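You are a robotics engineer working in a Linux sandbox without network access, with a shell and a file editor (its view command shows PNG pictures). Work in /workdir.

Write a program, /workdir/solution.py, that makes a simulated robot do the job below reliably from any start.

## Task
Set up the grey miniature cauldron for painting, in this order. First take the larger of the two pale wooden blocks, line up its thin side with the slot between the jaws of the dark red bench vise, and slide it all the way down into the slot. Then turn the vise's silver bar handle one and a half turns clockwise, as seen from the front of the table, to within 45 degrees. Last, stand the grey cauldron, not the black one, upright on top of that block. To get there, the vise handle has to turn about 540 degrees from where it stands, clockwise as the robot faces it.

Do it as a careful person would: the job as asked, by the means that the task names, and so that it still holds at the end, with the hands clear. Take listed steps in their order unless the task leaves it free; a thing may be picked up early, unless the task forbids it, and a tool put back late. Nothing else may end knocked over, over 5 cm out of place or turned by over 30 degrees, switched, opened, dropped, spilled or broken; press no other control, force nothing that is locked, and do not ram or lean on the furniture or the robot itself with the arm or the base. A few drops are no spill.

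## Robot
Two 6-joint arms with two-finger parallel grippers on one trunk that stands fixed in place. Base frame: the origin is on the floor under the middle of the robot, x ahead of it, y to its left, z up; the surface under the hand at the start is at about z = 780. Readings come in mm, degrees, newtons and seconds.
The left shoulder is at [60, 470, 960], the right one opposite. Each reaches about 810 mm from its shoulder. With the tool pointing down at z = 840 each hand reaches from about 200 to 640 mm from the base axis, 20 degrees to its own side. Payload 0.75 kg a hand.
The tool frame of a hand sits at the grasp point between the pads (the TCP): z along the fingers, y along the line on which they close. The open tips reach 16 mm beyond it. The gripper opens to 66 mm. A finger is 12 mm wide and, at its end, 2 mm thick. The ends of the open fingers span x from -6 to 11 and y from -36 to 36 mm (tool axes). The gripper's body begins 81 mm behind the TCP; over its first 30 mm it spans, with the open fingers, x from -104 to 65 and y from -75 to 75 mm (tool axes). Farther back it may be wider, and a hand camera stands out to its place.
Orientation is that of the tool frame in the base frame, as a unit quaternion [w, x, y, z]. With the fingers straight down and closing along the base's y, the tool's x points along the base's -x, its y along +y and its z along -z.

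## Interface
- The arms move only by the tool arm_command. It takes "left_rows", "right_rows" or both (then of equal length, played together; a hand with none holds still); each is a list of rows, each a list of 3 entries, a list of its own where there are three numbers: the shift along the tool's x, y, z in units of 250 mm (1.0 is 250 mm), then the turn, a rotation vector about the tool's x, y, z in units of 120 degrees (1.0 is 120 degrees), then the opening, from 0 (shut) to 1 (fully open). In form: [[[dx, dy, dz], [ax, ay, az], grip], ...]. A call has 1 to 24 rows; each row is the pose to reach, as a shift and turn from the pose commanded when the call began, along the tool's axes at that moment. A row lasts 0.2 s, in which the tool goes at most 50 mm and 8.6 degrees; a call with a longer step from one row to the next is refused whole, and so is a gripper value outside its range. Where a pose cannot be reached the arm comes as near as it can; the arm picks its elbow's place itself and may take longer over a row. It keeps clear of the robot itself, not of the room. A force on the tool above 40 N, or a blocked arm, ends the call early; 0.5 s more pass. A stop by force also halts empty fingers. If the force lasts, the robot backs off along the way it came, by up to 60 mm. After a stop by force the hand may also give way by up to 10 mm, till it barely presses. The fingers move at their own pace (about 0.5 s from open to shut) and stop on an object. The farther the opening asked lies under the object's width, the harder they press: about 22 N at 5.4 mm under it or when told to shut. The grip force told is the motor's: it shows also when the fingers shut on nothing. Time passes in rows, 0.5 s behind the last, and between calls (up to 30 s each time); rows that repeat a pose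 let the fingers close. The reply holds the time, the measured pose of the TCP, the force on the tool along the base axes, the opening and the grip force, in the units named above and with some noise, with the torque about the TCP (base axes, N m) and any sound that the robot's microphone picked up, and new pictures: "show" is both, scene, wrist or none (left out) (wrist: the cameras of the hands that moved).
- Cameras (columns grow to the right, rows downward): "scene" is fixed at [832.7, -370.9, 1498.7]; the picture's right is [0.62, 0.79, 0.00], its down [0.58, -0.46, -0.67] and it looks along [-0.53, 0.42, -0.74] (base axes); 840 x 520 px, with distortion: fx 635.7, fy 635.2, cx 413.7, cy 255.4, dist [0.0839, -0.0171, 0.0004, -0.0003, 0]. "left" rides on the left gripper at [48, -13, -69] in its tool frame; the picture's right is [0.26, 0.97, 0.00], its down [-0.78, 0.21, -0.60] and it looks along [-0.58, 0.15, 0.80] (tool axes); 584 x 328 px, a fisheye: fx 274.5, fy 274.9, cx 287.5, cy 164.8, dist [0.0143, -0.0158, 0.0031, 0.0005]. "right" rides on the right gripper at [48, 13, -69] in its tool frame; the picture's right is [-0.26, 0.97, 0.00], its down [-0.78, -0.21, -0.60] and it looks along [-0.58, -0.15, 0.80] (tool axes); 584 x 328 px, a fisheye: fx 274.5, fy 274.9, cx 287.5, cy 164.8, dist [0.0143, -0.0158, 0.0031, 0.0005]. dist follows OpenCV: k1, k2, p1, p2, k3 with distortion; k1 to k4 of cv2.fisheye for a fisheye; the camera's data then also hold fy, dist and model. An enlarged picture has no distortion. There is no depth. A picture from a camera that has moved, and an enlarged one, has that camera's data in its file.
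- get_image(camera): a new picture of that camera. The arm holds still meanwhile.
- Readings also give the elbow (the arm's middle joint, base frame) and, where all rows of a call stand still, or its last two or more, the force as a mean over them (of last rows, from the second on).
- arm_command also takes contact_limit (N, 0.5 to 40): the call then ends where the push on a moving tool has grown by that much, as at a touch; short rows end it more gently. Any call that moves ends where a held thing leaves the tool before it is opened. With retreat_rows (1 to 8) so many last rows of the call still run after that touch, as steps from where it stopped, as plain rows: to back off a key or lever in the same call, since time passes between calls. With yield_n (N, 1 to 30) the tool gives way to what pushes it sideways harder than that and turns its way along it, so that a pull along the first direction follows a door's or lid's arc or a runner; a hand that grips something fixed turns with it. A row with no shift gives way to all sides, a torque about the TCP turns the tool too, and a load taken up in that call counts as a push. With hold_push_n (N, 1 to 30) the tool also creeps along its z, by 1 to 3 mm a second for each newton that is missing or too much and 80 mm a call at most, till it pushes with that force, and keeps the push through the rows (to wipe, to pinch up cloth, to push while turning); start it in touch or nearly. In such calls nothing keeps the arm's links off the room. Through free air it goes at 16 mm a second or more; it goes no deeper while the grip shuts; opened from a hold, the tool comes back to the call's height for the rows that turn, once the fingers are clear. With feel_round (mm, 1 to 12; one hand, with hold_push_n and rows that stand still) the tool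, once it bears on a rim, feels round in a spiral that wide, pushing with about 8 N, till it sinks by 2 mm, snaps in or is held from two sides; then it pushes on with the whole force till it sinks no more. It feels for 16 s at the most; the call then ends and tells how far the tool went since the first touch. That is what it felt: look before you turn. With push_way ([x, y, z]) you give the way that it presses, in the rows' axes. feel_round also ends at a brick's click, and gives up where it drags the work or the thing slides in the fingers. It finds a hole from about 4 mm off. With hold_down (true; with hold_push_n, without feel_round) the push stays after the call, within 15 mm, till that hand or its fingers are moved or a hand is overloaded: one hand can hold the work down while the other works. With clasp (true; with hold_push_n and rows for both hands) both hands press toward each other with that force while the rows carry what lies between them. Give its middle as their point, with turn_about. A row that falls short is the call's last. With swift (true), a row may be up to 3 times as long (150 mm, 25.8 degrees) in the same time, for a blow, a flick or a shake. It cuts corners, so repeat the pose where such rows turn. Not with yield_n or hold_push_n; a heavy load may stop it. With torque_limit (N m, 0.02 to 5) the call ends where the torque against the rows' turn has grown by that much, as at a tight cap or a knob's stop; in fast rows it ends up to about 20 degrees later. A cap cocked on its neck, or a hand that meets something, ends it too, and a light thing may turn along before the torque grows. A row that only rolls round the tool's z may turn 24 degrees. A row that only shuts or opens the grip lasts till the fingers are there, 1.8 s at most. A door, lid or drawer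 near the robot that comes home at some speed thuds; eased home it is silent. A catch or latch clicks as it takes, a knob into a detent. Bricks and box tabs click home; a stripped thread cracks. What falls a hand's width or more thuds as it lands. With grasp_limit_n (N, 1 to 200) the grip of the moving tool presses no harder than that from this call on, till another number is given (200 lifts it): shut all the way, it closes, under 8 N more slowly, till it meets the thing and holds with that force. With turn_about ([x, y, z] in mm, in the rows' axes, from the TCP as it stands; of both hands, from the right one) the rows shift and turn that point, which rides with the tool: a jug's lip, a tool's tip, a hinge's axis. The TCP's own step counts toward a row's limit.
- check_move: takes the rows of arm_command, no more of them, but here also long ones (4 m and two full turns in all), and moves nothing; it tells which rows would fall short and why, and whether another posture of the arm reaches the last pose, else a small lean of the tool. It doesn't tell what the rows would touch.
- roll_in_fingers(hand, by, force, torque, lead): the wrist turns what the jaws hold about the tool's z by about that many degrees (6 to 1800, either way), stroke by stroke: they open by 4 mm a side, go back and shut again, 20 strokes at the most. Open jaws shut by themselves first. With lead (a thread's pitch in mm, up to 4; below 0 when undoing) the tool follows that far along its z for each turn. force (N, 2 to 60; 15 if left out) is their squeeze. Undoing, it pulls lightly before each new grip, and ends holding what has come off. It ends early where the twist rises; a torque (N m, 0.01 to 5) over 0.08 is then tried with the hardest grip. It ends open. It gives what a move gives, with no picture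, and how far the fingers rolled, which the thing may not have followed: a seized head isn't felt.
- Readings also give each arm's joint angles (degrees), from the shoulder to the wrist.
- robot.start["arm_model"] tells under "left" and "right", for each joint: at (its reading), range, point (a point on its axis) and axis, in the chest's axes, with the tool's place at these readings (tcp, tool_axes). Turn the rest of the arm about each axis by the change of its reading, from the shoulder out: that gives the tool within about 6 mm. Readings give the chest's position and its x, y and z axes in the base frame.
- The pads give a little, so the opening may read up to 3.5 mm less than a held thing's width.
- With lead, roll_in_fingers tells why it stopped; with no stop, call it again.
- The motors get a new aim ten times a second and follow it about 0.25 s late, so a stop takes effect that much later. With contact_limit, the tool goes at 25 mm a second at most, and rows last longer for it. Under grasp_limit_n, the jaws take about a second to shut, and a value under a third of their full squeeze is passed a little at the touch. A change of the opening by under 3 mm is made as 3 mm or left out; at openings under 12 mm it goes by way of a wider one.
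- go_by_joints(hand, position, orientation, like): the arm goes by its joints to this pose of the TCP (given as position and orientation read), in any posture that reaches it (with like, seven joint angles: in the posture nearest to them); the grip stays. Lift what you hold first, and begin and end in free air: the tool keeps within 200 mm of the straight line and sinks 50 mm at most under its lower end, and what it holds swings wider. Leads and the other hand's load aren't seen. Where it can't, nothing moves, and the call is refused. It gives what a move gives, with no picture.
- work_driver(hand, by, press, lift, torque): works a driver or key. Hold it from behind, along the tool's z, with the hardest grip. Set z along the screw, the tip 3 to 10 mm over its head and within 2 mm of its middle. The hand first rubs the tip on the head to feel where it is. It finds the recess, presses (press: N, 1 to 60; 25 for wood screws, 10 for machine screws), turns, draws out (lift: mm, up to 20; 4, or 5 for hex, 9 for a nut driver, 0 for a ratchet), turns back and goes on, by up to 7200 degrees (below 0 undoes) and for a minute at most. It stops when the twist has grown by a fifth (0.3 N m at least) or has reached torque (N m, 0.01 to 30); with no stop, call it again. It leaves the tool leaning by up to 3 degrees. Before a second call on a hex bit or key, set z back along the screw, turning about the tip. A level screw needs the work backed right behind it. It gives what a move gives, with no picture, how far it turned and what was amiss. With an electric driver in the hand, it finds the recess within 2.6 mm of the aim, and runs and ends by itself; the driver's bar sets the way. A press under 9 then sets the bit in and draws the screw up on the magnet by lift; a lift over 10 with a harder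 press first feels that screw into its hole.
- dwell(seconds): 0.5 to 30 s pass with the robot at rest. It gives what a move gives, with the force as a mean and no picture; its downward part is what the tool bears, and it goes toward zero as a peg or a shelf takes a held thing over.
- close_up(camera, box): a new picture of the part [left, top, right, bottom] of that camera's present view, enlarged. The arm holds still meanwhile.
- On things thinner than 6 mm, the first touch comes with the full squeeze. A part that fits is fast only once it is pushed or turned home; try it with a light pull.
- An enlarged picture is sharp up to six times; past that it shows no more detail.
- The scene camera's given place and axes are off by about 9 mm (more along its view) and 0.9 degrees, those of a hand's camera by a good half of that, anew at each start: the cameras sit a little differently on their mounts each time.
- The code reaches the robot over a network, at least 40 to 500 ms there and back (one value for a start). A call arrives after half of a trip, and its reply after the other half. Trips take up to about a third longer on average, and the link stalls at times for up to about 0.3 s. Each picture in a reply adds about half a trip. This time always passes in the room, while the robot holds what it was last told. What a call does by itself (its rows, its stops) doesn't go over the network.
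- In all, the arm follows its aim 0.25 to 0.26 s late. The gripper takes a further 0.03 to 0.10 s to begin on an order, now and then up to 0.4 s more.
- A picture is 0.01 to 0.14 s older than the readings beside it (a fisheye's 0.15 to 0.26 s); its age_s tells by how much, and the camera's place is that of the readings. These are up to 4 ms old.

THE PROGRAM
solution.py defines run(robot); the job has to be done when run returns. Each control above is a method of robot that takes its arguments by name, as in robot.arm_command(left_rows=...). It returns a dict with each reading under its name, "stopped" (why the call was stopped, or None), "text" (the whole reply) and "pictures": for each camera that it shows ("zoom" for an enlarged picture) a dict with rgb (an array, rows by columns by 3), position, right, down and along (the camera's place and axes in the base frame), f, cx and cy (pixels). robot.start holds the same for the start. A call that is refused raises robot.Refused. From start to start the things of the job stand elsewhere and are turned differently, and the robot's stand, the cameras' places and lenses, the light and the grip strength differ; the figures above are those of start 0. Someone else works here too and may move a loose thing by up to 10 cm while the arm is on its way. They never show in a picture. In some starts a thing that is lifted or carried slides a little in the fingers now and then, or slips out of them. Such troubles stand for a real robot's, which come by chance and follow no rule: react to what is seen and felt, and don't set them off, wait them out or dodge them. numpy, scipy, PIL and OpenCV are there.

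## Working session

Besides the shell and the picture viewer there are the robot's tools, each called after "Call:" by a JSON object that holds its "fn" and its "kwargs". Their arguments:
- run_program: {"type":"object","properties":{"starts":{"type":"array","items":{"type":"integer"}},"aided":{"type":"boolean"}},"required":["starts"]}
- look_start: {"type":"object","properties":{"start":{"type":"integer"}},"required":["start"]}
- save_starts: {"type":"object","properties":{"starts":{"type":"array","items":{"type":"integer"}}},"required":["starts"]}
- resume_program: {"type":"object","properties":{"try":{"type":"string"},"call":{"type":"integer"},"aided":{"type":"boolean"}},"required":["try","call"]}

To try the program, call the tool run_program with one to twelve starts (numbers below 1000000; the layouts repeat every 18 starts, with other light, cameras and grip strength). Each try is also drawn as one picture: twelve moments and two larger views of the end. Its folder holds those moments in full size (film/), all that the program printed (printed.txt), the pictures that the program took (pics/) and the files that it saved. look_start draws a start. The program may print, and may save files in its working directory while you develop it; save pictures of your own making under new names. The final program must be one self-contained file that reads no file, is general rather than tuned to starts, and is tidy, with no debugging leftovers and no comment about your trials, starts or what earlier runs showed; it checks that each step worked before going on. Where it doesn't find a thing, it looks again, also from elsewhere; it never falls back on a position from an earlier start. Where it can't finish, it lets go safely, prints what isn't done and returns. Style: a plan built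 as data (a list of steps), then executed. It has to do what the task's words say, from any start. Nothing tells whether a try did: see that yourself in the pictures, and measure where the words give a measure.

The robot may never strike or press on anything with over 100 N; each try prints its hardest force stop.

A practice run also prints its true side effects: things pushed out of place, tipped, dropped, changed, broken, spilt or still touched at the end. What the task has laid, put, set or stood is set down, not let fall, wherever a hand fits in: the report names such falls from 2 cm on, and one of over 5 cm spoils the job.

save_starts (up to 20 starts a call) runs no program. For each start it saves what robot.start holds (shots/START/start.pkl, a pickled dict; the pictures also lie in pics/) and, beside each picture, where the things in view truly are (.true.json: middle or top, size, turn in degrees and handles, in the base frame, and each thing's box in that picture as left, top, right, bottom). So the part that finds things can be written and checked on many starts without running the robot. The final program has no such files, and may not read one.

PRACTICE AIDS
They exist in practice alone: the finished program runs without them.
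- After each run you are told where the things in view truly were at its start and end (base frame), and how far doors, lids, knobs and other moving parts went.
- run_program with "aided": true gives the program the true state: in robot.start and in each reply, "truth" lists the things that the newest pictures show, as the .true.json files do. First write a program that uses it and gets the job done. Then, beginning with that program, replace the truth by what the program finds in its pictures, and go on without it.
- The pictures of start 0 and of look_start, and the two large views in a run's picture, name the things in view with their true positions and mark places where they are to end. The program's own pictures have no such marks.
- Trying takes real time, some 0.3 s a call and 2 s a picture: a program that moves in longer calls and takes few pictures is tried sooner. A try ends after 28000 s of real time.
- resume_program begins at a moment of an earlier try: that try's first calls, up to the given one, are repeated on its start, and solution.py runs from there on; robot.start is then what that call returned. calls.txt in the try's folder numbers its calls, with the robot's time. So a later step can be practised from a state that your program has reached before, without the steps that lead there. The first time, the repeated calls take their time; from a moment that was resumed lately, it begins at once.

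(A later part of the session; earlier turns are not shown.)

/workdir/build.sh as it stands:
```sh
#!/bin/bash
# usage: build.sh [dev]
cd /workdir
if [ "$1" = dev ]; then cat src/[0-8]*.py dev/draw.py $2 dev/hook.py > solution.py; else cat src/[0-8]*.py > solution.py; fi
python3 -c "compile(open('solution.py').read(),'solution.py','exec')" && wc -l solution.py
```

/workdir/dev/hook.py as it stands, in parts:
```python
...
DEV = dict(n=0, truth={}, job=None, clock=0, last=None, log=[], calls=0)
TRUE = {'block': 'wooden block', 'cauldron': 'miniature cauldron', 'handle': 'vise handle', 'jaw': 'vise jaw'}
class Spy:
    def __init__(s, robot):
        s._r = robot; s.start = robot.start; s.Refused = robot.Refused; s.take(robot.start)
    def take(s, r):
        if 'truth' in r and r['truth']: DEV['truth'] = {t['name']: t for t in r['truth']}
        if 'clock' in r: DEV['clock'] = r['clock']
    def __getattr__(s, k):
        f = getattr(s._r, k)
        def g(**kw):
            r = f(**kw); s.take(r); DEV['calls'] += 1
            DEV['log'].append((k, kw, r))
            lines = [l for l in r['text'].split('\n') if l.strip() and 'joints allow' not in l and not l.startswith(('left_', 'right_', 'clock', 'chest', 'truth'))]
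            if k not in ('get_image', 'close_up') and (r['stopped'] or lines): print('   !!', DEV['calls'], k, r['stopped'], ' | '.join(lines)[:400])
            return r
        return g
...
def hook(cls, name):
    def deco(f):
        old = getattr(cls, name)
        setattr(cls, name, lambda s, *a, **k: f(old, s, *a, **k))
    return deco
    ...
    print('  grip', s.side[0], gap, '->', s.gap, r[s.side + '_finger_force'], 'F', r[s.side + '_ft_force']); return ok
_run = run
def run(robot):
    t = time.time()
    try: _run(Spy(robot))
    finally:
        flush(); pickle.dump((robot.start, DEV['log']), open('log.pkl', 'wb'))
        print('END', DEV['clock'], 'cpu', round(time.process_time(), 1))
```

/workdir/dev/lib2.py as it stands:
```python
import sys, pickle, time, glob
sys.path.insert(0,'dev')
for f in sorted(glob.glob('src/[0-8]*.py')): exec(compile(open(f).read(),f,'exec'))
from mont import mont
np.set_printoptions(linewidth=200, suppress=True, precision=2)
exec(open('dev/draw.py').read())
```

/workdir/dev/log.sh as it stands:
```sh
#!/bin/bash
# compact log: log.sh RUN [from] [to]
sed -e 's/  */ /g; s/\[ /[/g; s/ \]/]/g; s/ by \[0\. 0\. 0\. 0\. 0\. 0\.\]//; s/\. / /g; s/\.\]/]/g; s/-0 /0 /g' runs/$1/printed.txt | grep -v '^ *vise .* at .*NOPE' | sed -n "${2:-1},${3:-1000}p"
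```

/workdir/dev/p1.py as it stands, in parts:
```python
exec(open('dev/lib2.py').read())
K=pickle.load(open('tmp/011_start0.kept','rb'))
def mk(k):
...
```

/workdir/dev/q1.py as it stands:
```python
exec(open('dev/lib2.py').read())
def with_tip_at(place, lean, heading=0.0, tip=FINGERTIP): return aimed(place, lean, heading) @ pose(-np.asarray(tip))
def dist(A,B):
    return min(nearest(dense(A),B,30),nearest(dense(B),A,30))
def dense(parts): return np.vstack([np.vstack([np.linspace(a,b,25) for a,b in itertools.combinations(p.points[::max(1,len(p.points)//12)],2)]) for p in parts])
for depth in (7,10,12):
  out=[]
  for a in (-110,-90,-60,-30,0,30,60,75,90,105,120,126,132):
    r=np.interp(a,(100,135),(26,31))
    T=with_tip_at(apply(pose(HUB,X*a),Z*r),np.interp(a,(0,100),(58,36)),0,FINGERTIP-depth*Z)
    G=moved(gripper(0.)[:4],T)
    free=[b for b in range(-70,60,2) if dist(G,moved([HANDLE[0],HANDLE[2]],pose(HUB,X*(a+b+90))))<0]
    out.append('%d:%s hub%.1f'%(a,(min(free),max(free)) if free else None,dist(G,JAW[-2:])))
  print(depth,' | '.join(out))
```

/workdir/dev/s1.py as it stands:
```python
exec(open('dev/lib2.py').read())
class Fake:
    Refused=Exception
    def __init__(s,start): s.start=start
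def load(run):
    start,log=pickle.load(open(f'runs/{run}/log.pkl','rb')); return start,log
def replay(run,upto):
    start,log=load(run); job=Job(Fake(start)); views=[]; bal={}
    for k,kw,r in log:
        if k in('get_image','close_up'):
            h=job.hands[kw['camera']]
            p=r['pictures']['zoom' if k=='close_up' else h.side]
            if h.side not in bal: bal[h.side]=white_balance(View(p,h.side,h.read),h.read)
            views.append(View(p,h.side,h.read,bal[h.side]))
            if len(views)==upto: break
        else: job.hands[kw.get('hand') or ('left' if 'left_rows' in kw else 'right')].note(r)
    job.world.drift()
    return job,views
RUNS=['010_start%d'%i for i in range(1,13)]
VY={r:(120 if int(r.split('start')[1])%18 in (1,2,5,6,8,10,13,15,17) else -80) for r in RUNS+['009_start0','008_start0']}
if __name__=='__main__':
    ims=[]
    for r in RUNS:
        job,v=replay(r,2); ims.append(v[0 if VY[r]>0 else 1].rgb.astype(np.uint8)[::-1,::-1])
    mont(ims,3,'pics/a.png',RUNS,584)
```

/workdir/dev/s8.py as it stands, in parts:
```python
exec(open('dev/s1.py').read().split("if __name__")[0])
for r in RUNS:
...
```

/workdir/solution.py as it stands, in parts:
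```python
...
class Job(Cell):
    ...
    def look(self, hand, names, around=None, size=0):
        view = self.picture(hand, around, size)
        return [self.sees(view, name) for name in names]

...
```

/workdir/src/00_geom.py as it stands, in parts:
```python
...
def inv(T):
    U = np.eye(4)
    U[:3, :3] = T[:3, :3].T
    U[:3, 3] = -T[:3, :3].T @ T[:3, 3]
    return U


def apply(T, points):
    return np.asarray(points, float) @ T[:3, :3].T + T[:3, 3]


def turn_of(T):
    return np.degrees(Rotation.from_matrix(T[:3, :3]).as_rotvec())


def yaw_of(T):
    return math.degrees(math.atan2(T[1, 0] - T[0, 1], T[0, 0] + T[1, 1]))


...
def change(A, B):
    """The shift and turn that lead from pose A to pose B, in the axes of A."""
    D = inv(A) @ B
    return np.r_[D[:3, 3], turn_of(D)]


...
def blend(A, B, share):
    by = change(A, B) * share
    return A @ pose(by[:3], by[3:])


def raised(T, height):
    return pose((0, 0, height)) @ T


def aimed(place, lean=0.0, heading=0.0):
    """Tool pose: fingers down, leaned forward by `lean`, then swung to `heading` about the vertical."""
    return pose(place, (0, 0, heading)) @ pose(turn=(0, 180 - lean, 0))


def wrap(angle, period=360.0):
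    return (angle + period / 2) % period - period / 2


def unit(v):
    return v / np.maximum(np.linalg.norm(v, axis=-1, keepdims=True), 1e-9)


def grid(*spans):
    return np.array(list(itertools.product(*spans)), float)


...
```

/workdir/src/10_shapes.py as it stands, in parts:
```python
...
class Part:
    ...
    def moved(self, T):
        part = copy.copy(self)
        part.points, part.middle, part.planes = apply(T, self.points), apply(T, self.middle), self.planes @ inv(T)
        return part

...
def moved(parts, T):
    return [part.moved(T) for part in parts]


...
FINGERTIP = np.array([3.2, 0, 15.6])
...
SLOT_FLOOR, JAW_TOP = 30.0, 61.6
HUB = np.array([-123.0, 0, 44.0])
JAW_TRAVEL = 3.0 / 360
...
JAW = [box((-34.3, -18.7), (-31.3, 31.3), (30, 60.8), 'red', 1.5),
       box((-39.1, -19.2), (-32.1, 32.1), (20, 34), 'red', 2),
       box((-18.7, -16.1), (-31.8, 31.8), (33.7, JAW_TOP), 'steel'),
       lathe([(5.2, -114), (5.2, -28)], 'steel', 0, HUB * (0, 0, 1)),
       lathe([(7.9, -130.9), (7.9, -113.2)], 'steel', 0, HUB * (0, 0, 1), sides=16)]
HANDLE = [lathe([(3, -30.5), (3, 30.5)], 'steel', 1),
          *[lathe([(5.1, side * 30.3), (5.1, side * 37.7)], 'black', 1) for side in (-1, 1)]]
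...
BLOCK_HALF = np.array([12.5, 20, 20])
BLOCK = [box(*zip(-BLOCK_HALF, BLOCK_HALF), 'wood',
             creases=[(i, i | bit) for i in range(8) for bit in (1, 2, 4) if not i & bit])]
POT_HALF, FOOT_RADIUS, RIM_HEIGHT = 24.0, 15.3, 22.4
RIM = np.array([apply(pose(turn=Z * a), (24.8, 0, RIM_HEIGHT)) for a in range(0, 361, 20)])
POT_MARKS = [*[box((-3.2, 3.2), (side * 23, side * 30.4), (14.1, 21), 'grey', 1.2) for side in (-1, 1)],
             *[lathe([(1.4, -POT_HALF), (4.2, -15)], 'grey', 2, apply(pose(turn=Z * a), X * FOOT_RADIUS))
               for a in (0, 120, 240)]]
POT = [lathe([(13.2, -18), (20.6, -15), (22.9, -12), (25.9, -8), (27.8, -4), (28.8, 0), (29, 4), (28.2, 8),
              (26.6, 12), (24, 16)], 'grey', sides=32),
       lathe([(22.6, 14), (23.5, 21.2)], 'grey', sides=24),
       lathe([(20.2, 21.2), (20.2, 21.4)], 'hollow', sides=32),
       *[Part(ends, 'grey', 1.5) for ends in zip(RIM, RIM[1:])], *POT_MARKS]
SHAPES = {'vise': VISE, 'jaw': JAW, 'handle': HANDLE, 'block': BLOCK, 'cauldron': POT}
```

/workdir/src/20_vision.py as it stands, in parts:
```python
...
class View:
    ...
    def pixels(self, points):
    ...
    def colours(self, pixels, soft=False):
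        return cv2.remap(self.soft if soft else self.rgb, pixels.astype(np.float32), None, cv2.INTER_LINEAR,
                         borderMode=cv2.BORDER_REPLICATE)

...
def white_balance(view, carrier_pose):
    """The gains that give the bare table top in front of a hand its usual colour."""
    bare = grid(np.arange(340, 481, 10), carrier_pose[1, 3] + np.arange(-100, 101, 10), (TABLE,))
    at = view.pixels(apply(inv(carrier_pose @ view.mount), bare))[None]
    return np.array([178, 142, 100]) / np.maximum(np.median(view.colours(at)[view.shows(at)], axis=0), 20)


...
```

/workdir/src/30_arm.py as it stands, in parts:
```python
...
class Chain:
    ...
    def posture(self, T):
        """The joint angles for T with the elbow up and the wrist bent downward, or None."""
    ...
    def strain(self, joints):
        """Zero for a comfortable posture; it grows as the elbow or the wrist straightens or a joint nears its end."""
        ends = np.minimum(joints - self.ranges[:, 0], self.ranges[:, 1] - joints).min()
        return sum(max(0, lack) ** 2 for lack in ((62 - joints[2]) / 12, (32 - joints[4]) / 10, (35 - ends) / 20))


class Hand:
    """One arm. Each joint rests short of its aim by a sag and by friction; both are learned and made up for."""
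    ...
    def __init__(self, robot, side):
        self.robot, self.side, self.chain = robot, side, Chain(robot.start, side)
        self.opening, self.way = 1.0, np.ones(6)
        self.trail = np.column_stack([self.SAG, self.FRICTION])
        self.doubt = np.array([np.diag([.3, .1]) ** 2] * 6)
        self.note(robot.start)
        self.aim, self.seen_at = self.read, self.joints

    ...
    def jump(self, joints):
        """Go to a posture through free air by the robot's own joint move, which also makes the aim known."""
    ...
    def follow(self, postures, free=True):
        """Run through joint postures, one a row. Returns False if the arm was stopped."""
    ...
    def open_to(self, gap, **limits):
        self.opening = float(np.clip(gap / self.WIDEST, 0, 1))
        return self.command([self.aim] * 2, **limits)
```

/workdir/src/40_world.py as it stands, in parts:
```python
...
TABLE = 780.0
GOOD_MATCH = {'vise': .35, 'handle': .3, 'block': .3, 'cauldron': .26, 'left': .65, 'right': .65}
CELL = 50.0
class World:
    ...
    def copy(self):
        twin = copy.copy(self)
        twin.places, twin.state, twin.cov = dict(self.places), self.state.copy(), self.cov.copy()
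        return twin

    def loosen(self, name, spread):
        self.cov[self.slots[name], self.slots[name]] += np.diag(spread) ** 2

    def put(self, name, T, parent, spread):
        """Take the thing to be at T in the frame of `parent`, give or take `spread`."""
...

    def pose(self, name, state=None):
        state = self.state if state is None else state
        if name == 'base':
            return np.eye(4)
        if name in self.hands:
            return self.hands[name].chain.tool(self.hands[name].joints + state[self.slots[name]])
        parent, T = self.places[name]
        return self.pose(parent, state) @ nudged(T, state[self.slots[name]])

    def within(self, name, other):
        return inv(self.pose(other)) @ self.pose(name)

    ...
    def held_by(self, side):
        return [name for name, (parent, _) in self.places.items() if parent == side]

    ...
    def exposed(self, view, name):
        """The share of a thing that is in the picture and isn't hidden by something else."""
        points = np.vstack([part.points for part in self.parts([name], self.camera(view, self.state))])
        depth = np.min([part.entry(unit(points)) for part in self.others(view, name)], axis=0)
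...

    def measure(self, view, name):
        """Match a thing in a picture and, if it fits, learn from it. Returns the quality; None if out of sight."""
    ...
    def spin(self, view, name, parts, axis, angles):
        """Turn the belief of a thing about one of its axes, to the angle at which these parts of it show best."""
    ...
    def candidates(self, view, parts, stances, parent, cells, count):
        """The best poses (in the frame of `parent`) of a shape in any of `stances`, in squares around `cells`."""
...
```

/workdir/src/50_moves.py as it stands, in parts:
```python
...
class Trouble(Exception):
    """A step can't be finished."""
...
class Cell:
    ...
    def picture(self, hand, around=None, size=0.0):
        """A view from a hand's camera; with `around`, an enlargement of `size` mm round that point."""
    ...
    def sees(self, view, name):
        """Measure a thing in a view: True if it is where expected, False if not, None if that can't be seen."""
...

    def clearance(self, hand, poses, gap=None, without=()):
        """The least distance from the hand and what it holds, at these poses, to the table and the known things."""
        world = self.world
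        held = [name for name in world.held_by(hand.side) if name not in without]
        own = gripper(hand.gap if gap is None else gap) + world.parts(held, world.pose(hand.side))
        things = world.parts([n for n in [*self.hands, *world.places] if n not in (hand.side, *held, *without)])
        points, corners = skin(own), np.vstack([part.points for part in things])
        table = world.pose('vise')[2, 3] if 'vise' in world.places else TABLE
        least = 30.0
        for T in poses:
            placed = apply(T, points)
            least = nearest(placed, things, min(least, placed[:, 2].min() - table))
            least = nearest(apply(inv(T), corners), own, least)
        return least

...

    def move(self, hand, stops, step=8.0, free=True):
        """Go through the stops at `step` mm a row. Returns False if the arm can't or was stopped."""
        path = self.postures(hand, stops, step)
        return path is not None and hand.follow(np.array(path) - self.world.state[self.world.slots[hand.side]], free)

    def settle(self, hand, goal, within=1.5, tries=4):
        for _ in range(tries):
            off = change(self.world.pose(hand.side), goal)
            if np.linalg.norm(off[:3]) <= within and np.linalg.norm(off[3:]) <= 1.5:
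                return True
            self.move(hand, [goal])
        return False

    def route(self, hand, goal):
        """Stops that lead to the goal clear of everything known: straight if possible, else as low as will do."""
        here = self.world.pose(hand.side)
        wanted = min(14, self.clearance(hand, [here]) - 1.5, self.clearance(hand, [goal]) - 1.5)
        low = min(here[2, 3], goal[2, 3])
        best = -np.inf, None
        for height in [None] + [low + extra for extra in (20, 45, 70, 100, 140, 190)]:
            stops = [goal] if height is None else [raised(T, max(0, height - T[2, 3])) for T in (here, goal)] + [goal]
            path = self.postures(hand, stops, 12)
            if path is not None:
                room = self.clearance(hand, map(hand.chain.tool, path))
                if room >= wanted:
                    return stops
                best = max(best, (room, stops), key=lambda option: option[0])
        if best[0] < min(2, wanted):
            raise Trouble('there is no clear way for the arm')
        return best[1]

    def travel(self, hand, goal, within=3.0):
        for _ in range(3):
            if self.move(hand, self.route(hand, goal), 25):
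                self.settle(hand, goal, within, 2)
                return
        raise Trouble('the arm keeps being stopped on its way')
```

```bash
cd /workdir; python3 - <<'E'
s=open('src/50_moves.py').read()
a=s.index("    def move(self"); b=s.index("    def route(self")
s=s[:a]+'''    def move(self, hand, stops, step=8.0, free=True):
        """Go through the stops at `step` mm a row. Returns False if the arm can't or was stopped."""
        path, gap = self.postures(hand, stops, step), hand.gap
        done = path is not None and hand.follow(np.array(path) - self.world.state[self.world.slots[hand.side]], free)
        for name in self.world.held_by(hand.side):
            if hand.gap < gap - 10:
                self.world.hand_over(name, 'vise', (10,) * 6)
                raise Trouble('the %s has slipped out of the fingers' % name)
        return done

    def settle(self, hand, goal, within):
        for _ in range(2):
            off = change(self.world.pose(hand.side), goal)
            if np.linalg.norm(off[:3]) > within or np.linalg.norm(off[3:]) > 1.5:
                self.move(hand, [goal])

'''+s[b:]
a=s.index("    def travel(self")
s=s[:a]+'''    def travel(self, hand, goal, within=3.0):
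        if np.abs(change(self.world.pose(hand.side), goal)).max() < within / 2:
            return
        for _ in range(3):
            if self.move(hand, self.route(hand, goal), 25):
                return self.settle(hand, goal, within)
            self.back_off(hand)
        raise Trouble('the arm keeps being stopped on its way')

    def back_off(self, hand, by=45.0):
        """Draw the hand back along its fingers, or lift it if that leaves more room."""
        here = self.world.pose(hand.side)
        ways = [here @ pose(-by * Z), raised(here, by)]
        ways = [T for T in ways if self.postures(hand, [T], 12) is not None]
        if ways:
            room = [min(5, self.clearance(hand, [blend(here, T, .3), T])) for T in ways]
            self.move(hand, [ways[np.argmax(room)]], 10, free=False)

    def cost(self, hand, poses, gap, without=()):
        """How awkward or tight these poses are; infinite if one is out of reach or the first is blocked."""
        postures = [hand.chain.posture(T) for T in poses]
        if any(joints is None for joints in postures):
            return np.inf
        room = self.clearance(hand, poses[:1], gap, without)
        return np.inf if room < 0 else max(map(hand.chain.strain, postures)) + (max(0, 8 - room) / 3) ** 2

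    def face(self, hand, point, distance):
        """Bring a hand to where its camera has this point just below the fingertips. False if it can't."""
        camera = self.lenses[hand.side].mount[:3, 3]
        sight = camera + distance * unit(np.array([15, 0, 10]) - camera)
        poses = [aimed(point, lean) @ pose(-sight) for lean in (10, 25, 40)]
        costs = [self.cost(hand, [T], Hand.WIDEST) + k / 2 for k, T in enumerate(poses)]
        if np.isfinite(min(costs)):
            hand.opening = 1.0
            self.travel(hand, poses[np.argmin(costs)], 15)
        return np.isfinite(min(costs))
'''
s=s.replace('''    def clearance(self''','''    def look(self, hand, names, around=None, size=0.0):
        """Measure these things in a new picture; tells of the last one what `sees` does."""
        view = self.picture(hand, around, size)
        return [self.sees(view, name) for name in names][-1]

    def clearance(self''')
open('src/50_moves.py','w').write(s)
s=open('src/40_world.py').read()
s=s.replace('''    def pose(self, name, state=None):''','''    def hand_over(self, name, parent, spread):
        """From now on the thing, where it is, goes with another parent."""
        self.put(name, self.within(name, parent), parent, spread)

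    def pose(self, name, state=None):''')
open('src/40_world.py','w').write(s)
E
cat > src/60_job.py <<'E'
# ---------------------------------------------------------------- how the things lie, are held and are set down

def with_tip_at(place, lean, heading=0.0, tip=FINGERTIP):
    return aimed(place, lean, heading) @ pose(-np.asarray(tip))


def resting(parts, tilt, yaw):
    """A shape lying on the plane z = 0, tilted about its y and then turned about the vertical."""
    T = pose(turn=Z * yaw) @ pose(turn=Y * tilt)
    return raised(T, -min(part.points[:, 2].min() - part.rounding for part in moved(parts, T)))


def pushing(angle, way):
    """The shut fingers through the plane of the bar, `angle` round from the top, in the frame of the jaw."""
    place = apply(pose(HUB, X * angle * way), Z * np.interp(angle, (100, 135), (26, 31)))
    return with_tip_at(place, np.interp(angle, (0, 100), (58, 36)), 0, FINGERTIP - 9 * Z)


class Load(NamedTuple):
    stances: list   # its poses at rest on a level face
    grasps: list    # tool poses in its frame
    gaps: tuple     # the least and the most opening of a good hold
    goals: list     # its poses in the frame of its seat
    heights: tuple  # over the goal, where it is looked at on the way down
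    slack: tuple    # how far it may be off the goal along x and y


BLOCK_TURNS = [pose(turn=X * a) @ pose(turn=Z * b) for a in (0, 90, 180, 270) for b in (0, 180)]
LOADS = {
    'block': Load([resting(BLOCK, tilt, yaw) for tilt, span in ((0, 180), (90, 90)) for yaw in range(0, span, 15)],
                  [S @ with_tip_at((5, 0, 10), lean) for S in BLOCK_TURNS for lean in (40, 45, 50, 55, 60)],
                  (35, 43), [raised(S, 20) for S in BLOCK_TURNS], (52, 39, 24, -3, -6, -9), (3.5, 6)),
    'cauldron': Load([resting(POT, 0, 0)],
                     [with_tip_at(Z * RIM_HEIGHT, lean, heading + half, (2.7, 0, 8.5))
                      for lean in (25, 35, 45) for heading in range(40, 141, 20) for half in (0, 180)],
                     (43, 58), [pose(Z * POT_HALF, Z * yaw) @ pose(-X * FOOT_RADIUS / 4) for yaw in range(0, 360, 60)],
                     (24, 14, 6, -1, -4, -7), (1.4, 4))}

SURE_MATCH = .42
SURVEYS = [((350, 130, 1000), 5), ((400, 300, 1000), 10), ((430, 110, 1030), 30)]
SPOTS = [(-220, -20), (-220, 90), (-220, -130), (-110, 110), (-110, -110), (10, 120), (10, -120), (-220, 220),
         (-220, -250)]
TURN, TURN_SLACK = 540.0, 16.0


# ---------------------------------------------------------------- finding the things

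class Finder(Cell):
    """The worker is the hand on the vise's side; the watcher looks at the slot from the other side."""

    def __init__(self, robot):
        super().__init__(robot)
        self.worker = self.watcher = None

    def search(self, view, name, stances, parent, cells, spread, avoid=()):
        """The best match of a thing in a view, and the belief that goes with it."""
        best = 0.0, None
        for T in self.world.candidates(view, SHAPES[name] + (JAW if name == 'vise' else []), stances, parent, cells, 6):
            trial = self.world.copy()
            trial.put(name, T, parent, spread)
            if trial.exposed(view, name) > .55 and all(np.linalg.norm(T[:3, 3] - place) > 15 for place in avoid):
                best = max(best, (trial.measure(view, name) or 0, trial), key=lambda option: option[0])
        return best

    def calibrate(self, hand):
        """Learn a camera's colour cast from the table, and its true place on the hand from the fingers."""
        self.balances[hand.side] *= white_balance(self.picture(hand), hand.read)
        view, best = self.picture(hand), (0.0, None)
        for depth in (0, -6, 6, -12, 12):
            trial = self.world.copy()
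            trial.state[trial.slots[hand.side + ' camera']][:3] += view.mount[:3, 2] * depth
            best = max(best, (trial.measure(view, hand.side) or 0, trial), key=lambda option: round(option[0], 1))
        if best[0] >= GOOD_MATCH[hand.side]:
            self.world = best[1]
        return view

    def find_vise(self):
        stances = [pose((0, 0, TABLE + dz), (0, 0, yaw)) for yaw in range(-55, 60, 10) for dz in (-15, 15)]
        cells = grid(np.arange(450, 801, CELL), np.arange(-400, 401, CELL), (0,))
        for place, lean in SURVEYS:
            for hand in sorted(self.hands.values(), key=lambda h: abs(h.read[1, 3])):
                hand.jump(hand.chain.posture(aimed(np.multiply(place, (1, hand.outward, 1)), lean)))
            views = [self.calibrate(hand) for hand in self.hands.values()]
            found = [self.search(view, 'vise', stances, 'base', cells, (25, 25, 15, .3, .3, 12)) for view in views]
            quality, world = max(found, key=lambda option: option[0])
            if quality >= SURE_MATCH:
                self.world = world
                self.worker, self.watcher = sorted(self.hands.values(),
                                                   key=lambda h: -h.outward * world.pose('vise')[1, 3])
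                return self.retire(self.watcher)
        raise Trouble('the vise is not to be seen')

    def find(self, name):
        """Look for a loose thing, first where it was seen last, and make sure of it from close by."""
        self.retire(self.watcher)
        spots = [self.world.within(name, 'vise')[:2, 3]] if name in self.world.places else []
        span, rejected = np.arange(-125, 126, CELL), []
        for x, y in spots + SPOTS:
            self.world.places.pop(name, None)
            if not self.face(self.worker, apply(self.world.pose('vise'), (x, y, 20)), 260):
                continue
            view = self.picture(self.worker)
            self.sees(view, 'vise')
            quality, world = self.search(view, name, LOADS[name].stances, 'vise', grid(span + x, span + y, (0,)),
                                         (12, 12, 1, .5, .5, 10), rejected)
            if quality >= SURE_MATCH:
                self.world = world
                if self.inspect(name):
                    return True
                rejected.append(world.within(name, 'vise')[:3, 3])
        self.world.places.pop(name, None)
        return False

    def inspect(self, name):
        self.face(self.worker, self.world.pose(name)[:3, 3], 215)
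        self.look(self.worker, ['vise'])
        self.world.loosen(name, (3, 3, 0, 0, 0, 3))
        view = self.picture(self.worker, self.world.pose(name)[:3, 3], 110)
        if not self.sees(view, name):
            return False
        if name == 'cauldron':
            self.world.spin(view, name, POT_MARKS, Z, range(0, 360, 4))
            return self.sees(view, name) and self.is_grey(view)
        return True

    def is_grey(self, view):
        """Whether the cauldron's rim is too light, against what lies around it, to be black."""
        T = inv(self.world.camera(view, self.world.state)) @ self.world.pose('cauldron')
        rim, ground = (np.median(view.colours(view.pixels(apply(T, ring))[None])) for ring in (RIM, RIM * (1.8, 1.8, 0)))
        return rim > .42 * ground

    def retire(self, hand):
        self.travel(hand, aimed((350, 310 * hand.outward, 1010), 5), 30)

    def watch(self):
        side = self.watcher.outward
        self.travel(self.watcher, self.world.pose('vise') @ aimed((-75, side * 150, 135), 40, -side * 65), 12)

    def side_view(self):
        """The watcher's picture of the slot and of what is in and over it."""
        view = self.picture(self.watcher, apply(self.world.pose('vise'), (-10, 0, 80)), 170)
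        self.sees(view, 'vise')
        return view


# ---------------------------------------------------------------- the job

class Job(Finder):
    def __init__(self, robot):
        super().__init__(robot)
        self.turned, self.bar, self.origin = 0.0, None, None

    def goals(self, name):
        """The poses in which a thing may end: the block on the slot's floor, the cauldron on the block."""
        seat = raised(self.world.pose('vise'), SLOT_FLOOR)
        if name == 'cauldron':
            block = min((self.world.pose('block') @ S for S in BLOCK_TURNS),
                        key=lambda T: np.linalg.norm(change(seat, T)[3:]))
            seat = pose(apply(block, Z * BLOCK_HALF[2]), Z * yaw_of(block))
        return [seat @ goal for goal in LOADS[name].goals]

    def miss(self, name):
        """The goal that a thing is turned most like, and the thing's shift and turn from it in the vise's axes."""
        T = self.world.pose(name)
        goal = min(self.goals(name), key=lambda goal: np.linalg.norm(change(goal, T)[3:]))
        off = np.array([T[:3, 3] - goal[:3, 3], turn_of(T @ inv(goal))]) @ self.world.pose('vise')[:3, :3]
        return goal, off.ravel()

    def best_goal(self, name, grasp, joints):
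        """The cost of the best goal for a thing held by this grasp, coming from this posture, and that goal."""
        load, hand, options = LOADS[name], self.worker, []
        for goal in self.goals(name):
            cost = self.cost(hand, [goal @ grasp, raised(goal, load.heights[0]) @ grasp], np.mean(load.gaps), (name,))
            if np.isfinite(cost):
                cost += np.abs(hand.chain.posture(goal @ grasp) - joints).max() / 40
            options.append((cost, goal))
        return min(options, key=lambda option: option[0])

    def best_grasp(self, name):
        hand, best = self.worker, (np.inf, None)
        for grasp in LOADS[name].grasps:
            T = self.world.pose(name) @ grasp
            cost = self.cost(hand, [T, T @ pose(-45 * Z)], Hand.WIDEST) if T[2, 2] < 0 else np.inf
            if cost < best[0]:
                cost += self.best_goal(name, grasp, hand.chain.posture(T))[0]
                best = min(best, (cost, grasp), key=lambda option: option[0])
        if best[1] is None:
            raise Trouble('there is no room to take hold of the %s' % name)
        return best[1]

    def take(self, name, grasp):
        hand, world = self.worker, self.world
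        self.travel(hand, world.pose(name) @ grasp @ pose(-45 * Z))
        for back, step in ((14, 8), (0, 4)):
            world.loosen(name, (3, 3, 0, 0, 0, 3))
            if not self.look(hand, ['vise', name]):
                raise Trouble('the %s is no longer where it was' % name)
            if not self.move(hand, [world.pose(name) @ grasp @ pose(-back * Z)], step):
                raise Trouble('the fingers have met something')
        self.settle(hand, world.pose(name) @ grasp, 1.5)
        hand.open_to(0)
        least, most = LOADS[name].gaps
        if not least <= hand.gap <= most:
            raise Trouble('the fingers have not got a good hold of the %s' % name)
        self.origin = world.within(name, 'vise')
        world.hand_over(name, hand.side, (3, 2, 3, 3, 5, 3))
        self.move(hand, [raised(world.pose(hand.side), 20)])
        if not self.look(hand, ['vise', name]):
            raise Trouble('the %s is not to be seen in the fingers' % name)

    def examine(self, name, first=False):
        """Measure the held thing and its seat with both cameras, allowing for a slide in the fingers."""
        for slide in (1, 3):
            self.world.loosen(name, slide * np.array([2, .5, 2, 1, 4, 1]))
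            near = self.picture(self.worker)
            seen = self.sees(near, name)
            self.sees(near, 'vise')
            view = self.side_view()
            if name == 'cauldron':
                self.sees(view, 'block')
                if first:
                    self.sees(view, name)
                    self.world.spin(view, name, POT_MARKS, Z, grid((0, 180), range(-15, 16, 3)).sum(1))
            if self.sees(view, name) or seen:
                return
        raise Trouble('the %s is not to be seen in the fingers' % name)

    def tool_for(self, name, goal):
        return goal @ self.world.within(self.worker.side, name)

    def lower(self, name, slack):
        """Bring the held thing down in stages, looking after each. False if it strays or doesn't get there."""
        for height in LOADS[name].heights[1:]:
            self.move(self.worker, [self.tool_for(name, raised(self.miss(name)[0], height))], 4, free=height > 0)
            self.examine(name)
            off = self.miss(name)[1]
            if height < 10 and np.any(np.abs(off[:2]) > slack) or off[2] > max(height, 0) + 6.5:
                return False
            if off[2] < 1.5 and np.all(np.abs(off[:2]) <= slack):
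                return True
        return False

    def lay(self, name):
        hand, load = self.worker, LOADS[name]
        self.watch()
        for attempt in range(4):
            cost, goal = self.best_goal(name, self.world.within(hand.side, name), hand.joints)
            if not np.isfinite(cost):
                break
            if attempt:
                self.move(hand, [raised(self.world.pose(hand.side), load.heights[0] - self.miss(name)[1][2])], free=False)
            self.travel(hand, self.tool_for(name, raised(goal, load.heights[0])), 5)
            self.examine(name, first=True)
            if self.lower(name, np.multiply(load.slack, 1 + attempt / 6)):
                return self.release(name)
        raise Trouble('the %s does not get to its place' % name)

    def release(self, name):
        self.world.hand_over(name, 'vise', (1, 1, 1, 1, 1, 2))
        self.worker.open_to(self.worker.gap + 14)
        self.back_off(self.worker, 50)

    def fetch(self, name):
        if not self.find(name):
            raise Trouble('the %s is not to be seen' % name)
        self.take(name, self.best_grasp(name))
        self.lay(name)

    def is_placed(self, name):
        """Whether both cameras, with the hand out of the way, have the thing at its goal."""
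        if name not in self.world.places or np.linalg.norm(self.miss(name)[1][:3]) > 25:
            return False
        self.face(self.worker, self.world.pose(name)[:3, 3], 215)
        self.watch()
        self.world.loosen(name, (2, 2, 1.5, 4, 4, 3))
        self.look(self.worker, ['vise'])
        seen = [self.sees(self.side_view(), name), self.look(self.worker, [name], self.world.pose(name)[:3, 3], 110)]
        return any(seen) and bool(np.all(np.abs(self.miss(name)[1][:5]) < (7, 13, 3, 6, 6)))

    def read_bar(self, pushed=0.0):
        """Read the bar from in front and count on how far it has turned. False if it isn't to be seen."""
        if self.worker is None:
            return False
        hand, world = self.worker, self.world
        hand.opening = 1.0
        self.travel(hand, world.pose('vise') @ aimed((-170, 0, 80), 42), 8)
        view = self.picture(hand)
        world.put('handle', pose(HUB), 'jaw', (.7, .2, .2, 1, .2, .2))
        if not self.sees(view, 'vise'):
            return False
        world.spin(view, 'handle', HANDLE, X, range(0, 180, 3))
        if not self.sees(view, 'handle'):
            return False
        before, self.bar = self.bar, turn_of(world.within('handle', 'jaw'))[0] + 90
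        if before is not None:
            self.turned += pushed / 2 + wrap(self.bar - before - pushed / 2, 180)
        world.places['jaw'] = 'vise', pose(X * JAW_TRAVEL * self.turned)
        return True

    def stroke(self):
        """Push one end of the bar round with the shut fingers. Returns the turn that was meant."""
        hand, world = self.worker, self.world
        way = math.copysign(1, TURN - self.turned)
        begin = wrap(way * self.bar - 35, 180) + 35
        push = min(150 - begin, 125, abs(TURN - self.turned))
        arc = [world.pose('jaw') @ pushing(a, way) for a in np.linspace(begin - 58, begin + push - 18, int(push / 12) + 4)]
        hand.opening = 0.0
        self.travel(hand, arc[0] @ pose(-35 * Z), 3)
        self.move(hand, arc + arc[-1:] * 2, 7, free=False)
        self.move(hand, [world.pose(hand.side) @ pose(-35 * Z)], 10, free=False)
        world.put('handle', pose(HUB, X * (way * (begin + push) - 90)), 'jaw', np.zeros(6))
        return way * push

    def turn_handle(self):
        self.find('cauldron')
        pushed = 0.0
        for _ in range(14):
            if not self.read_bar(pushed):
                raise Trouble('the handle is not to be seen')
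            if self.is_turned():
                return
            pushed = self.stroke()
        self.read_bar(pushed)

    def is_turned(self):
        return abs(self.turned - TURN) <= TURN_SLACK

    def clear_hands(self):
        for hand in (self.worker, self.watcher):
            self.retire(hand)

    def hands_are_clear(self):
        return all(np.linalg.norm(self.world.within(side, 'vise')[:3, 3]) > 300 for side in self.hands)

    def let_go(self):
        """Set down whatever is held, where it was taken from, and draw the open hand back."""
        hand, world = self.worker, self.world
        if hand is None:
            return
        for name in world.held_by(hand.side):
            place = world.pose('vise') @ self.origin
            self.travel(hand, self.tool_for(name, raised(place, 20)))
            self.move(hand, [self.tool_for(name, raised(place, -2))], 4, free=False)
            return self.release(name)
        hand.open_to(Hand.WIDEST)
        self.back_off(hand)


class Step(NamedTuple):
    words: str
    do: Callable
    is_done: Callable
    things: tuple = ()


PLAN = [Step('find the vise and its handle', Job.find_vise, Job.read_bar),
        Step('slide the block down into the slot', Job.fetch, Job.is_placed, ('block',)),
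        Step('turn the handle one and a half turns clockwise', Job.turn_handle, Job.is_turned),
        Step('stand the grey cauldron on the block', Job.fetch, Job.is_placed, ('cauldron',)),
        Step('take the hands clear', Job.clear_hands, Job.hands_are_clear)]
MOST_SETBACKS = 8


def run(robot):
    """Work through the plan. After a setback, let go and check all steps again from the top."""
    job, left = Job(robot), PLAN
    for setbacks in range(MOST_SETBACKS + 1):
        try:
            if setbacks:
                job.let_go()
            if setbacks == MOST_SETBACKS:
                break
            for index, step in enumerate(PLAN):
                left = PLAN[index:]
                if not step.is_done(job, *step.things):
                    step.do(job, *step.things)
                    if not step.is_done(job, *step.things):
                        raise Trouble('the check after it has failed')
            print('Done. The handle has turned %.0f degrees.' % job.turned)
            return
        except (Trouble, robot.Refused) as trouble:
            print('Setback in "%s": %s.' % (left[0].words, trouble))
    print('Not done: %s.' % '; '.join(step.words for step in left))
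E
python3 - <<'E'
s=open('/workdir/src/30_arm.py').read()
s=s.replace("        self.opening, self.way = 1.0, np.ones(6)\n","        self.outward, self.opening, self.way = -self.chain.hand, 1.0, np.ones(6)\n")
open('/workdir/src/30_arm.py','w').write(s)
E
python3 dev/q1.py
```

```text
7 -110:(-20, 38) hub7.1 | -90:(-22, 38) hub8.8 | -60:(-22, 36) hub9.9 | -30:(-20, 26) hub7.6 | 0:(-18, 18) hub8.4 | 30:(-28, 22) hub7.2 | 60:(-44, 24) hub11.2 | 75:(-56, 24) hub11.2 | 90:(-70, 24) hub9.2 | 105:(-70, 24) hub7.6 | 120:(-70, 22) hub6.5 | 126:(-70, 20) hub4.9 | 132:(-70, 18) hub2.9
10 -110:(-24, 44) hub6.7 | -90:(-24, 42) hub7.7 | -60:(-24, 40) hub8.8 | -30:(-24, 28) hub6.7 | 0:(-20, 20) hub7.2 | 30:(-30, 24) hub6.5 | 60:(-48, 26) hub10.1 | 75:(-60, 28) hub9.9 | 90:(-70, 28) hub8.5 | 105:(-70, 28) hub6.5 | 120:(-70, 24) hub5.5 | 126:(-70, 22) hub3.8 | 132:(-70, 20) hub1.9
12 -110:(-24, 48) hub6.0 | -90:(-26, 46) hub7.4 | -60:(-24, 42) hub8.1 | -30:(-26, 30) hub6.5 | 0:(-22, 22) hub6.3 | 30:(-30, 26) hub6.3 | 60:(-48, 28) hub9.3 | 75:(-62, 28) hub9.1 | 90:(-70, 28) hub7.8 | 105:(-70, 30) hub6.2 | 120:(-70, 26) hub4.8 | 126:(-70, 24) hub3.1 | 132:(-70, 22) hub1.2
```

```bash
cd /workdir; sed -i 's/push = min(150 - begin, 125/push = min(144 - begin, 125/' src/60_job.py
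python3 - <<'E'
s=open('/workdir/dev/hook.py').read()
s=s.replace("class Spy:","""import builtins
DBG = open('debug.txt', 'w')
def say(*a): builtins.print(*a, file=DBG, flush=True)
def print(*a): builtins.print(*a); say('>>', *a)
class Spy:""")
head,tail=s.split("class Spy:")
tail=tail.replace("print(","say(").replace("say('END'","print('END'")
tail=tail.replace("""        if 'truth' in r and r['truth']: DEV['truth'] = {t['name']: t for t in r['truth']}
""","""        if 'truth' in r and r['truth']:
            DEV['truth'] = {t['name']: t for t in r['truth']}
            for n in ('block', 'cauldron'):
                t = DEV['truth'].get(TRUE[n]); job = DEV['job']
                if t:
                    old = DEV.get('at' + n); DEV['at' + n] = c = np.array(t['centre'])
                    if old is not None and np.linalg.norm(old - c) > 4 and not (job and job.world.places.get(n, ' ')[0] in job.hands):
                        say('   ## TRUE', n, 'moved', old, '->', c, 'yaw', t['yaw'] + 90, 'tilt', t['tilt'], 'call', DEV['calls'])
""")
tail=tail.replace("_run = run","""for _n in ('find_vise', 'find', 'take', 'lay', 'lower', 'release', 'is_placed', 'read_bar', 'stroke', 'let_go', 'inspect', 'is_grey'):
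    def _f(old, s, *a, _n=_n, **k):
        say('==', _n, *[x for x in a if isinstance(x, (str, float))], 'call', DEV['calls']); r = old(s, *a, **k)
        say('== end', _n, r, round(s.turned) if _n == 'read_bar' else s.miss(a[0])[1] if _n in ('lower', 'is_placed') and a[0] in s.world.places and 'block' in s.world.places else ''); return r
    hook(Job, _n)(_f)
_run = run""")
tail=tail.replace("    say(text)\n","    if s is DEV['job'].world or (q or 0) > .38: say(text + ('' if s is DEV['job'].world else ' trial'))\n")
tail=tail.replace("'cpu', round(time.process_time(), 1))","'calls', DEV['calls'], 'cpu', round(time.process_time(), 1))")
open('/workdir/dev/hook.py','w').write(head+"class Spy:"+tail)
E
sed -i 's/printed.txt/debug.txt/' dev/log.sh; ./build.sh dev
cat > dev/g1.py <<'E'
exec(open('dev/s1.py').read().split("RUNS=")[0])
start,log=load('011_start0')
def make(vy):
    job=Job(Fake(start)); w=job.world
    w.put('vise',pose((631,vy,780)),'base',np.zeros(6)); w.put('handle',pose(HUB),'jaw',np.zeros(6))
    job.worker,job.watcher=sorted(job.hands.values(),key=lambda h:-h.outward*vy)
    job.watcher.joints=job.watcher.chain.posture(aimed((350,310*job.watcher.outward,1010),5))
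    return job,w
def report(job,name):
    t=time.time()
    try: g=job.best_grasp(name)
    except Trouble as e: return 'NONE'
    T=job.world.pose(name)@g; q=job.worker.chain.posture(T); c,goal=job.best_goal(name,g,q)
    d=T[:3,2]; G=goal@g; e=G[:3,2]
    return 'lean %.0f head %.0f q %s cost %.1f -> lean %.0f head %.0f q %s cost %.1f  %.1fs'%(np.degrees(np.arccos(-d[2])),np.degrees(np.arctan2(d[1],d[0])),q.round().astype(int),job.cost(job.worker,[T],66),np.degrees(np.arccos(-e[2])),np.degrees(np.arctan2(e[1],e[0])),job.worker.chain.posture(G).round().astype(int),c,time.time()-t)
if __name__=='__main__':
  for vy in(-80,120):
    job,w=make(vy)
    w.put('block',pose((-221,30,20)),'vise',np.zeros(6)); w.put('cauldron',pose((-221,-90,24)),'vise',np.zeros(6))
    print('block',report(job,'block'))
    for tilt,yaw in ((0,45),(0,-45),(0,90),(90,0),(90,30),(90,60)):
        w.put('block',pose((-221,30,0))@resting(BLOCK,tilt,yaw),'vise',np.zeros(6)); print('  ',tilt,yaw,report(job,'block'))
    w.put('block',pose((1,0,50)),'vise',np.zeros(6))
    print('pot',report(job,'cauldron'))
    job.world.put('cauldron',pose((-221,-90,24)),'vise',np.zeros(6))
    print('strokes',[round(job.clearance(job.worker,[w.pose('jaw')@pushing(a,1)],0.,('handle','jaw')),1) for a in range(-113,127,20)],[round(job.worker.chain.strain(job.worker.chain.posture(w.pose('jaw')@pushing(a,1))),1) for a in range(-113,127,20)])
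E
python3 dev/g1.py
```

```text
1342 solution.py
block lean 50 head 0 q [ 65  40  92 -69  48 115] cost 0.1 -> lean 50 head 0 q [ 43  57  52 -50  43  73] cost 5.6  1.0s
   0 45 lean 45 head 45 q [  52   30  108 -121    6  127] cost 7.2 -> lean 45 head 0 q [ 43  58  46 -40  47  63] cost 6.9  0.8s
   0 -45 lean 45 head 135 q [  35   54   60   45   80 -114] cost 1.4 -> lean 45 head -0 q [ 43  58  46 -40  47  63] cost 9.3  0.9s
   0 90 lean 45 head 90 q [  38   36   97   68   37 -105] cost 0.0 -> lean 45 head 0 q [ 43  58  46 -40  47  63] cost 9.1  0.6s
   90 0 lean 40 head 0 q [ 65  41  91 -56  44 -75] cost 1.6 -> lean 50 head -0 q [ 43  57  52 -50  43  73] cost 8.3  0.9s
   90 30 lean 40 head 30 q [ 58  33 106 -78  18 -81] cost 3.6 -> lean 50 head -0 q [ 43  57  52 -50  43  73] cost 8.4  0.9s
   90 60 lean 40 head -30 q [ 66  53  64 -42  73 -67] cost 2.4 -> lean 50 head -0 q [ 43  57  52 -50  43  73] cost 8.1  1.0s
pot lean 45 head -40 q [ 59  37  92 -49  69 125] cost 1.1 -> lean 45 head 20 q [ 38  47  58 -23  34  32] cost 2.8  3.4s
strokes [np.float64(9.7), np.float64(11.8), np.float64(10.7), np.float64(11.2), np.float64(11.1), np.float64(13.0), np.float64(15.3), np.float64(19.5), np.float64(21.5), np.float64(21.5), np.float64(21.2), np.float64(18.3)] [np.float64(0.4), np.float64(0.4), np.float64(0.3), np.float64(0.2), np.float64(0.2), np.float64(0.1), np.float64(0.1), np.float64(0.0), np.float64(0.0), np.float64(0.0), np.float64(0.0), np.float64(0.1)]
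block lean 40 head 0 q [ 56  27 112 -66  36 109] cost 0.0 -> lean 40 head 0 q [ 39  53  54 -34  45  57] cost 3.2  0.9s
   0 45 lean 40 head 45 q [ 58  41  84 -41  71 123] cost 0.1 -> lean 40 head 0 q [ 39  53  54 -34  45  57] cost 3.4  1.0s
   0 -45 lean 45 head -45 q [  41   22  125  168   12 -171] cost 6.2 -> lean 45 head 0 q [ 39  51  60 -44  40  66] cost 7.8  0.6s
   0 90 lean 40 head -90 q [  28   28  109   62   40 -110] cost 0.0 -> lean 40 head -0 q [ 39  53  54 -34  45  57] cost 5.9  1.1s
   90 0 lean 40 head -90 q [ 26  31 111  67  39  61] cost 1.5 -> lean 50 head -0 q [ 40  50  65 -56  37  78] cost 6.3  1.3s
   90 30 lean 40 head 30 q [ 61  39  95 -49  59 -58] cost 1.6 -> lean 50 head -0 q [ 40  50  65 -56  37  78] cost 6.7  1.4s
   90 60 lean 40 head -120 q [24 41 91 46 63 57] cost 1.6 -> lean 50 head 0 q [ 40  50  65 -56  37  78] cost 5.8  1.3s
pot lean 45 head -100 q [  38   39   87   59   46 -102] cost 0.9 -> lean 45 head -40 q [ 30  42  68  16  27 -22] cost 2.3  2.2s
strokes [np.float64(9.7), np.float64(11.8), np.float64(10.7), np.float64(11.2), np.float64(11.1), np.float64(13.0), np.float64(15.3), np.float64(19.5), np.float64(21.5), np.float64(21.5), np.float64(21.2), np.float64(18.3)] [np.float64(0.0), np.float64(0.0), np.float64(0.0), np.float64(0.0), np.float64(0.0), np.float64(0.0), np.float64(0.0), np.float64(0.0), np.float64(0.0), np.float64(0.0), np.float64(0.1), np.float64(0.1)]
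```

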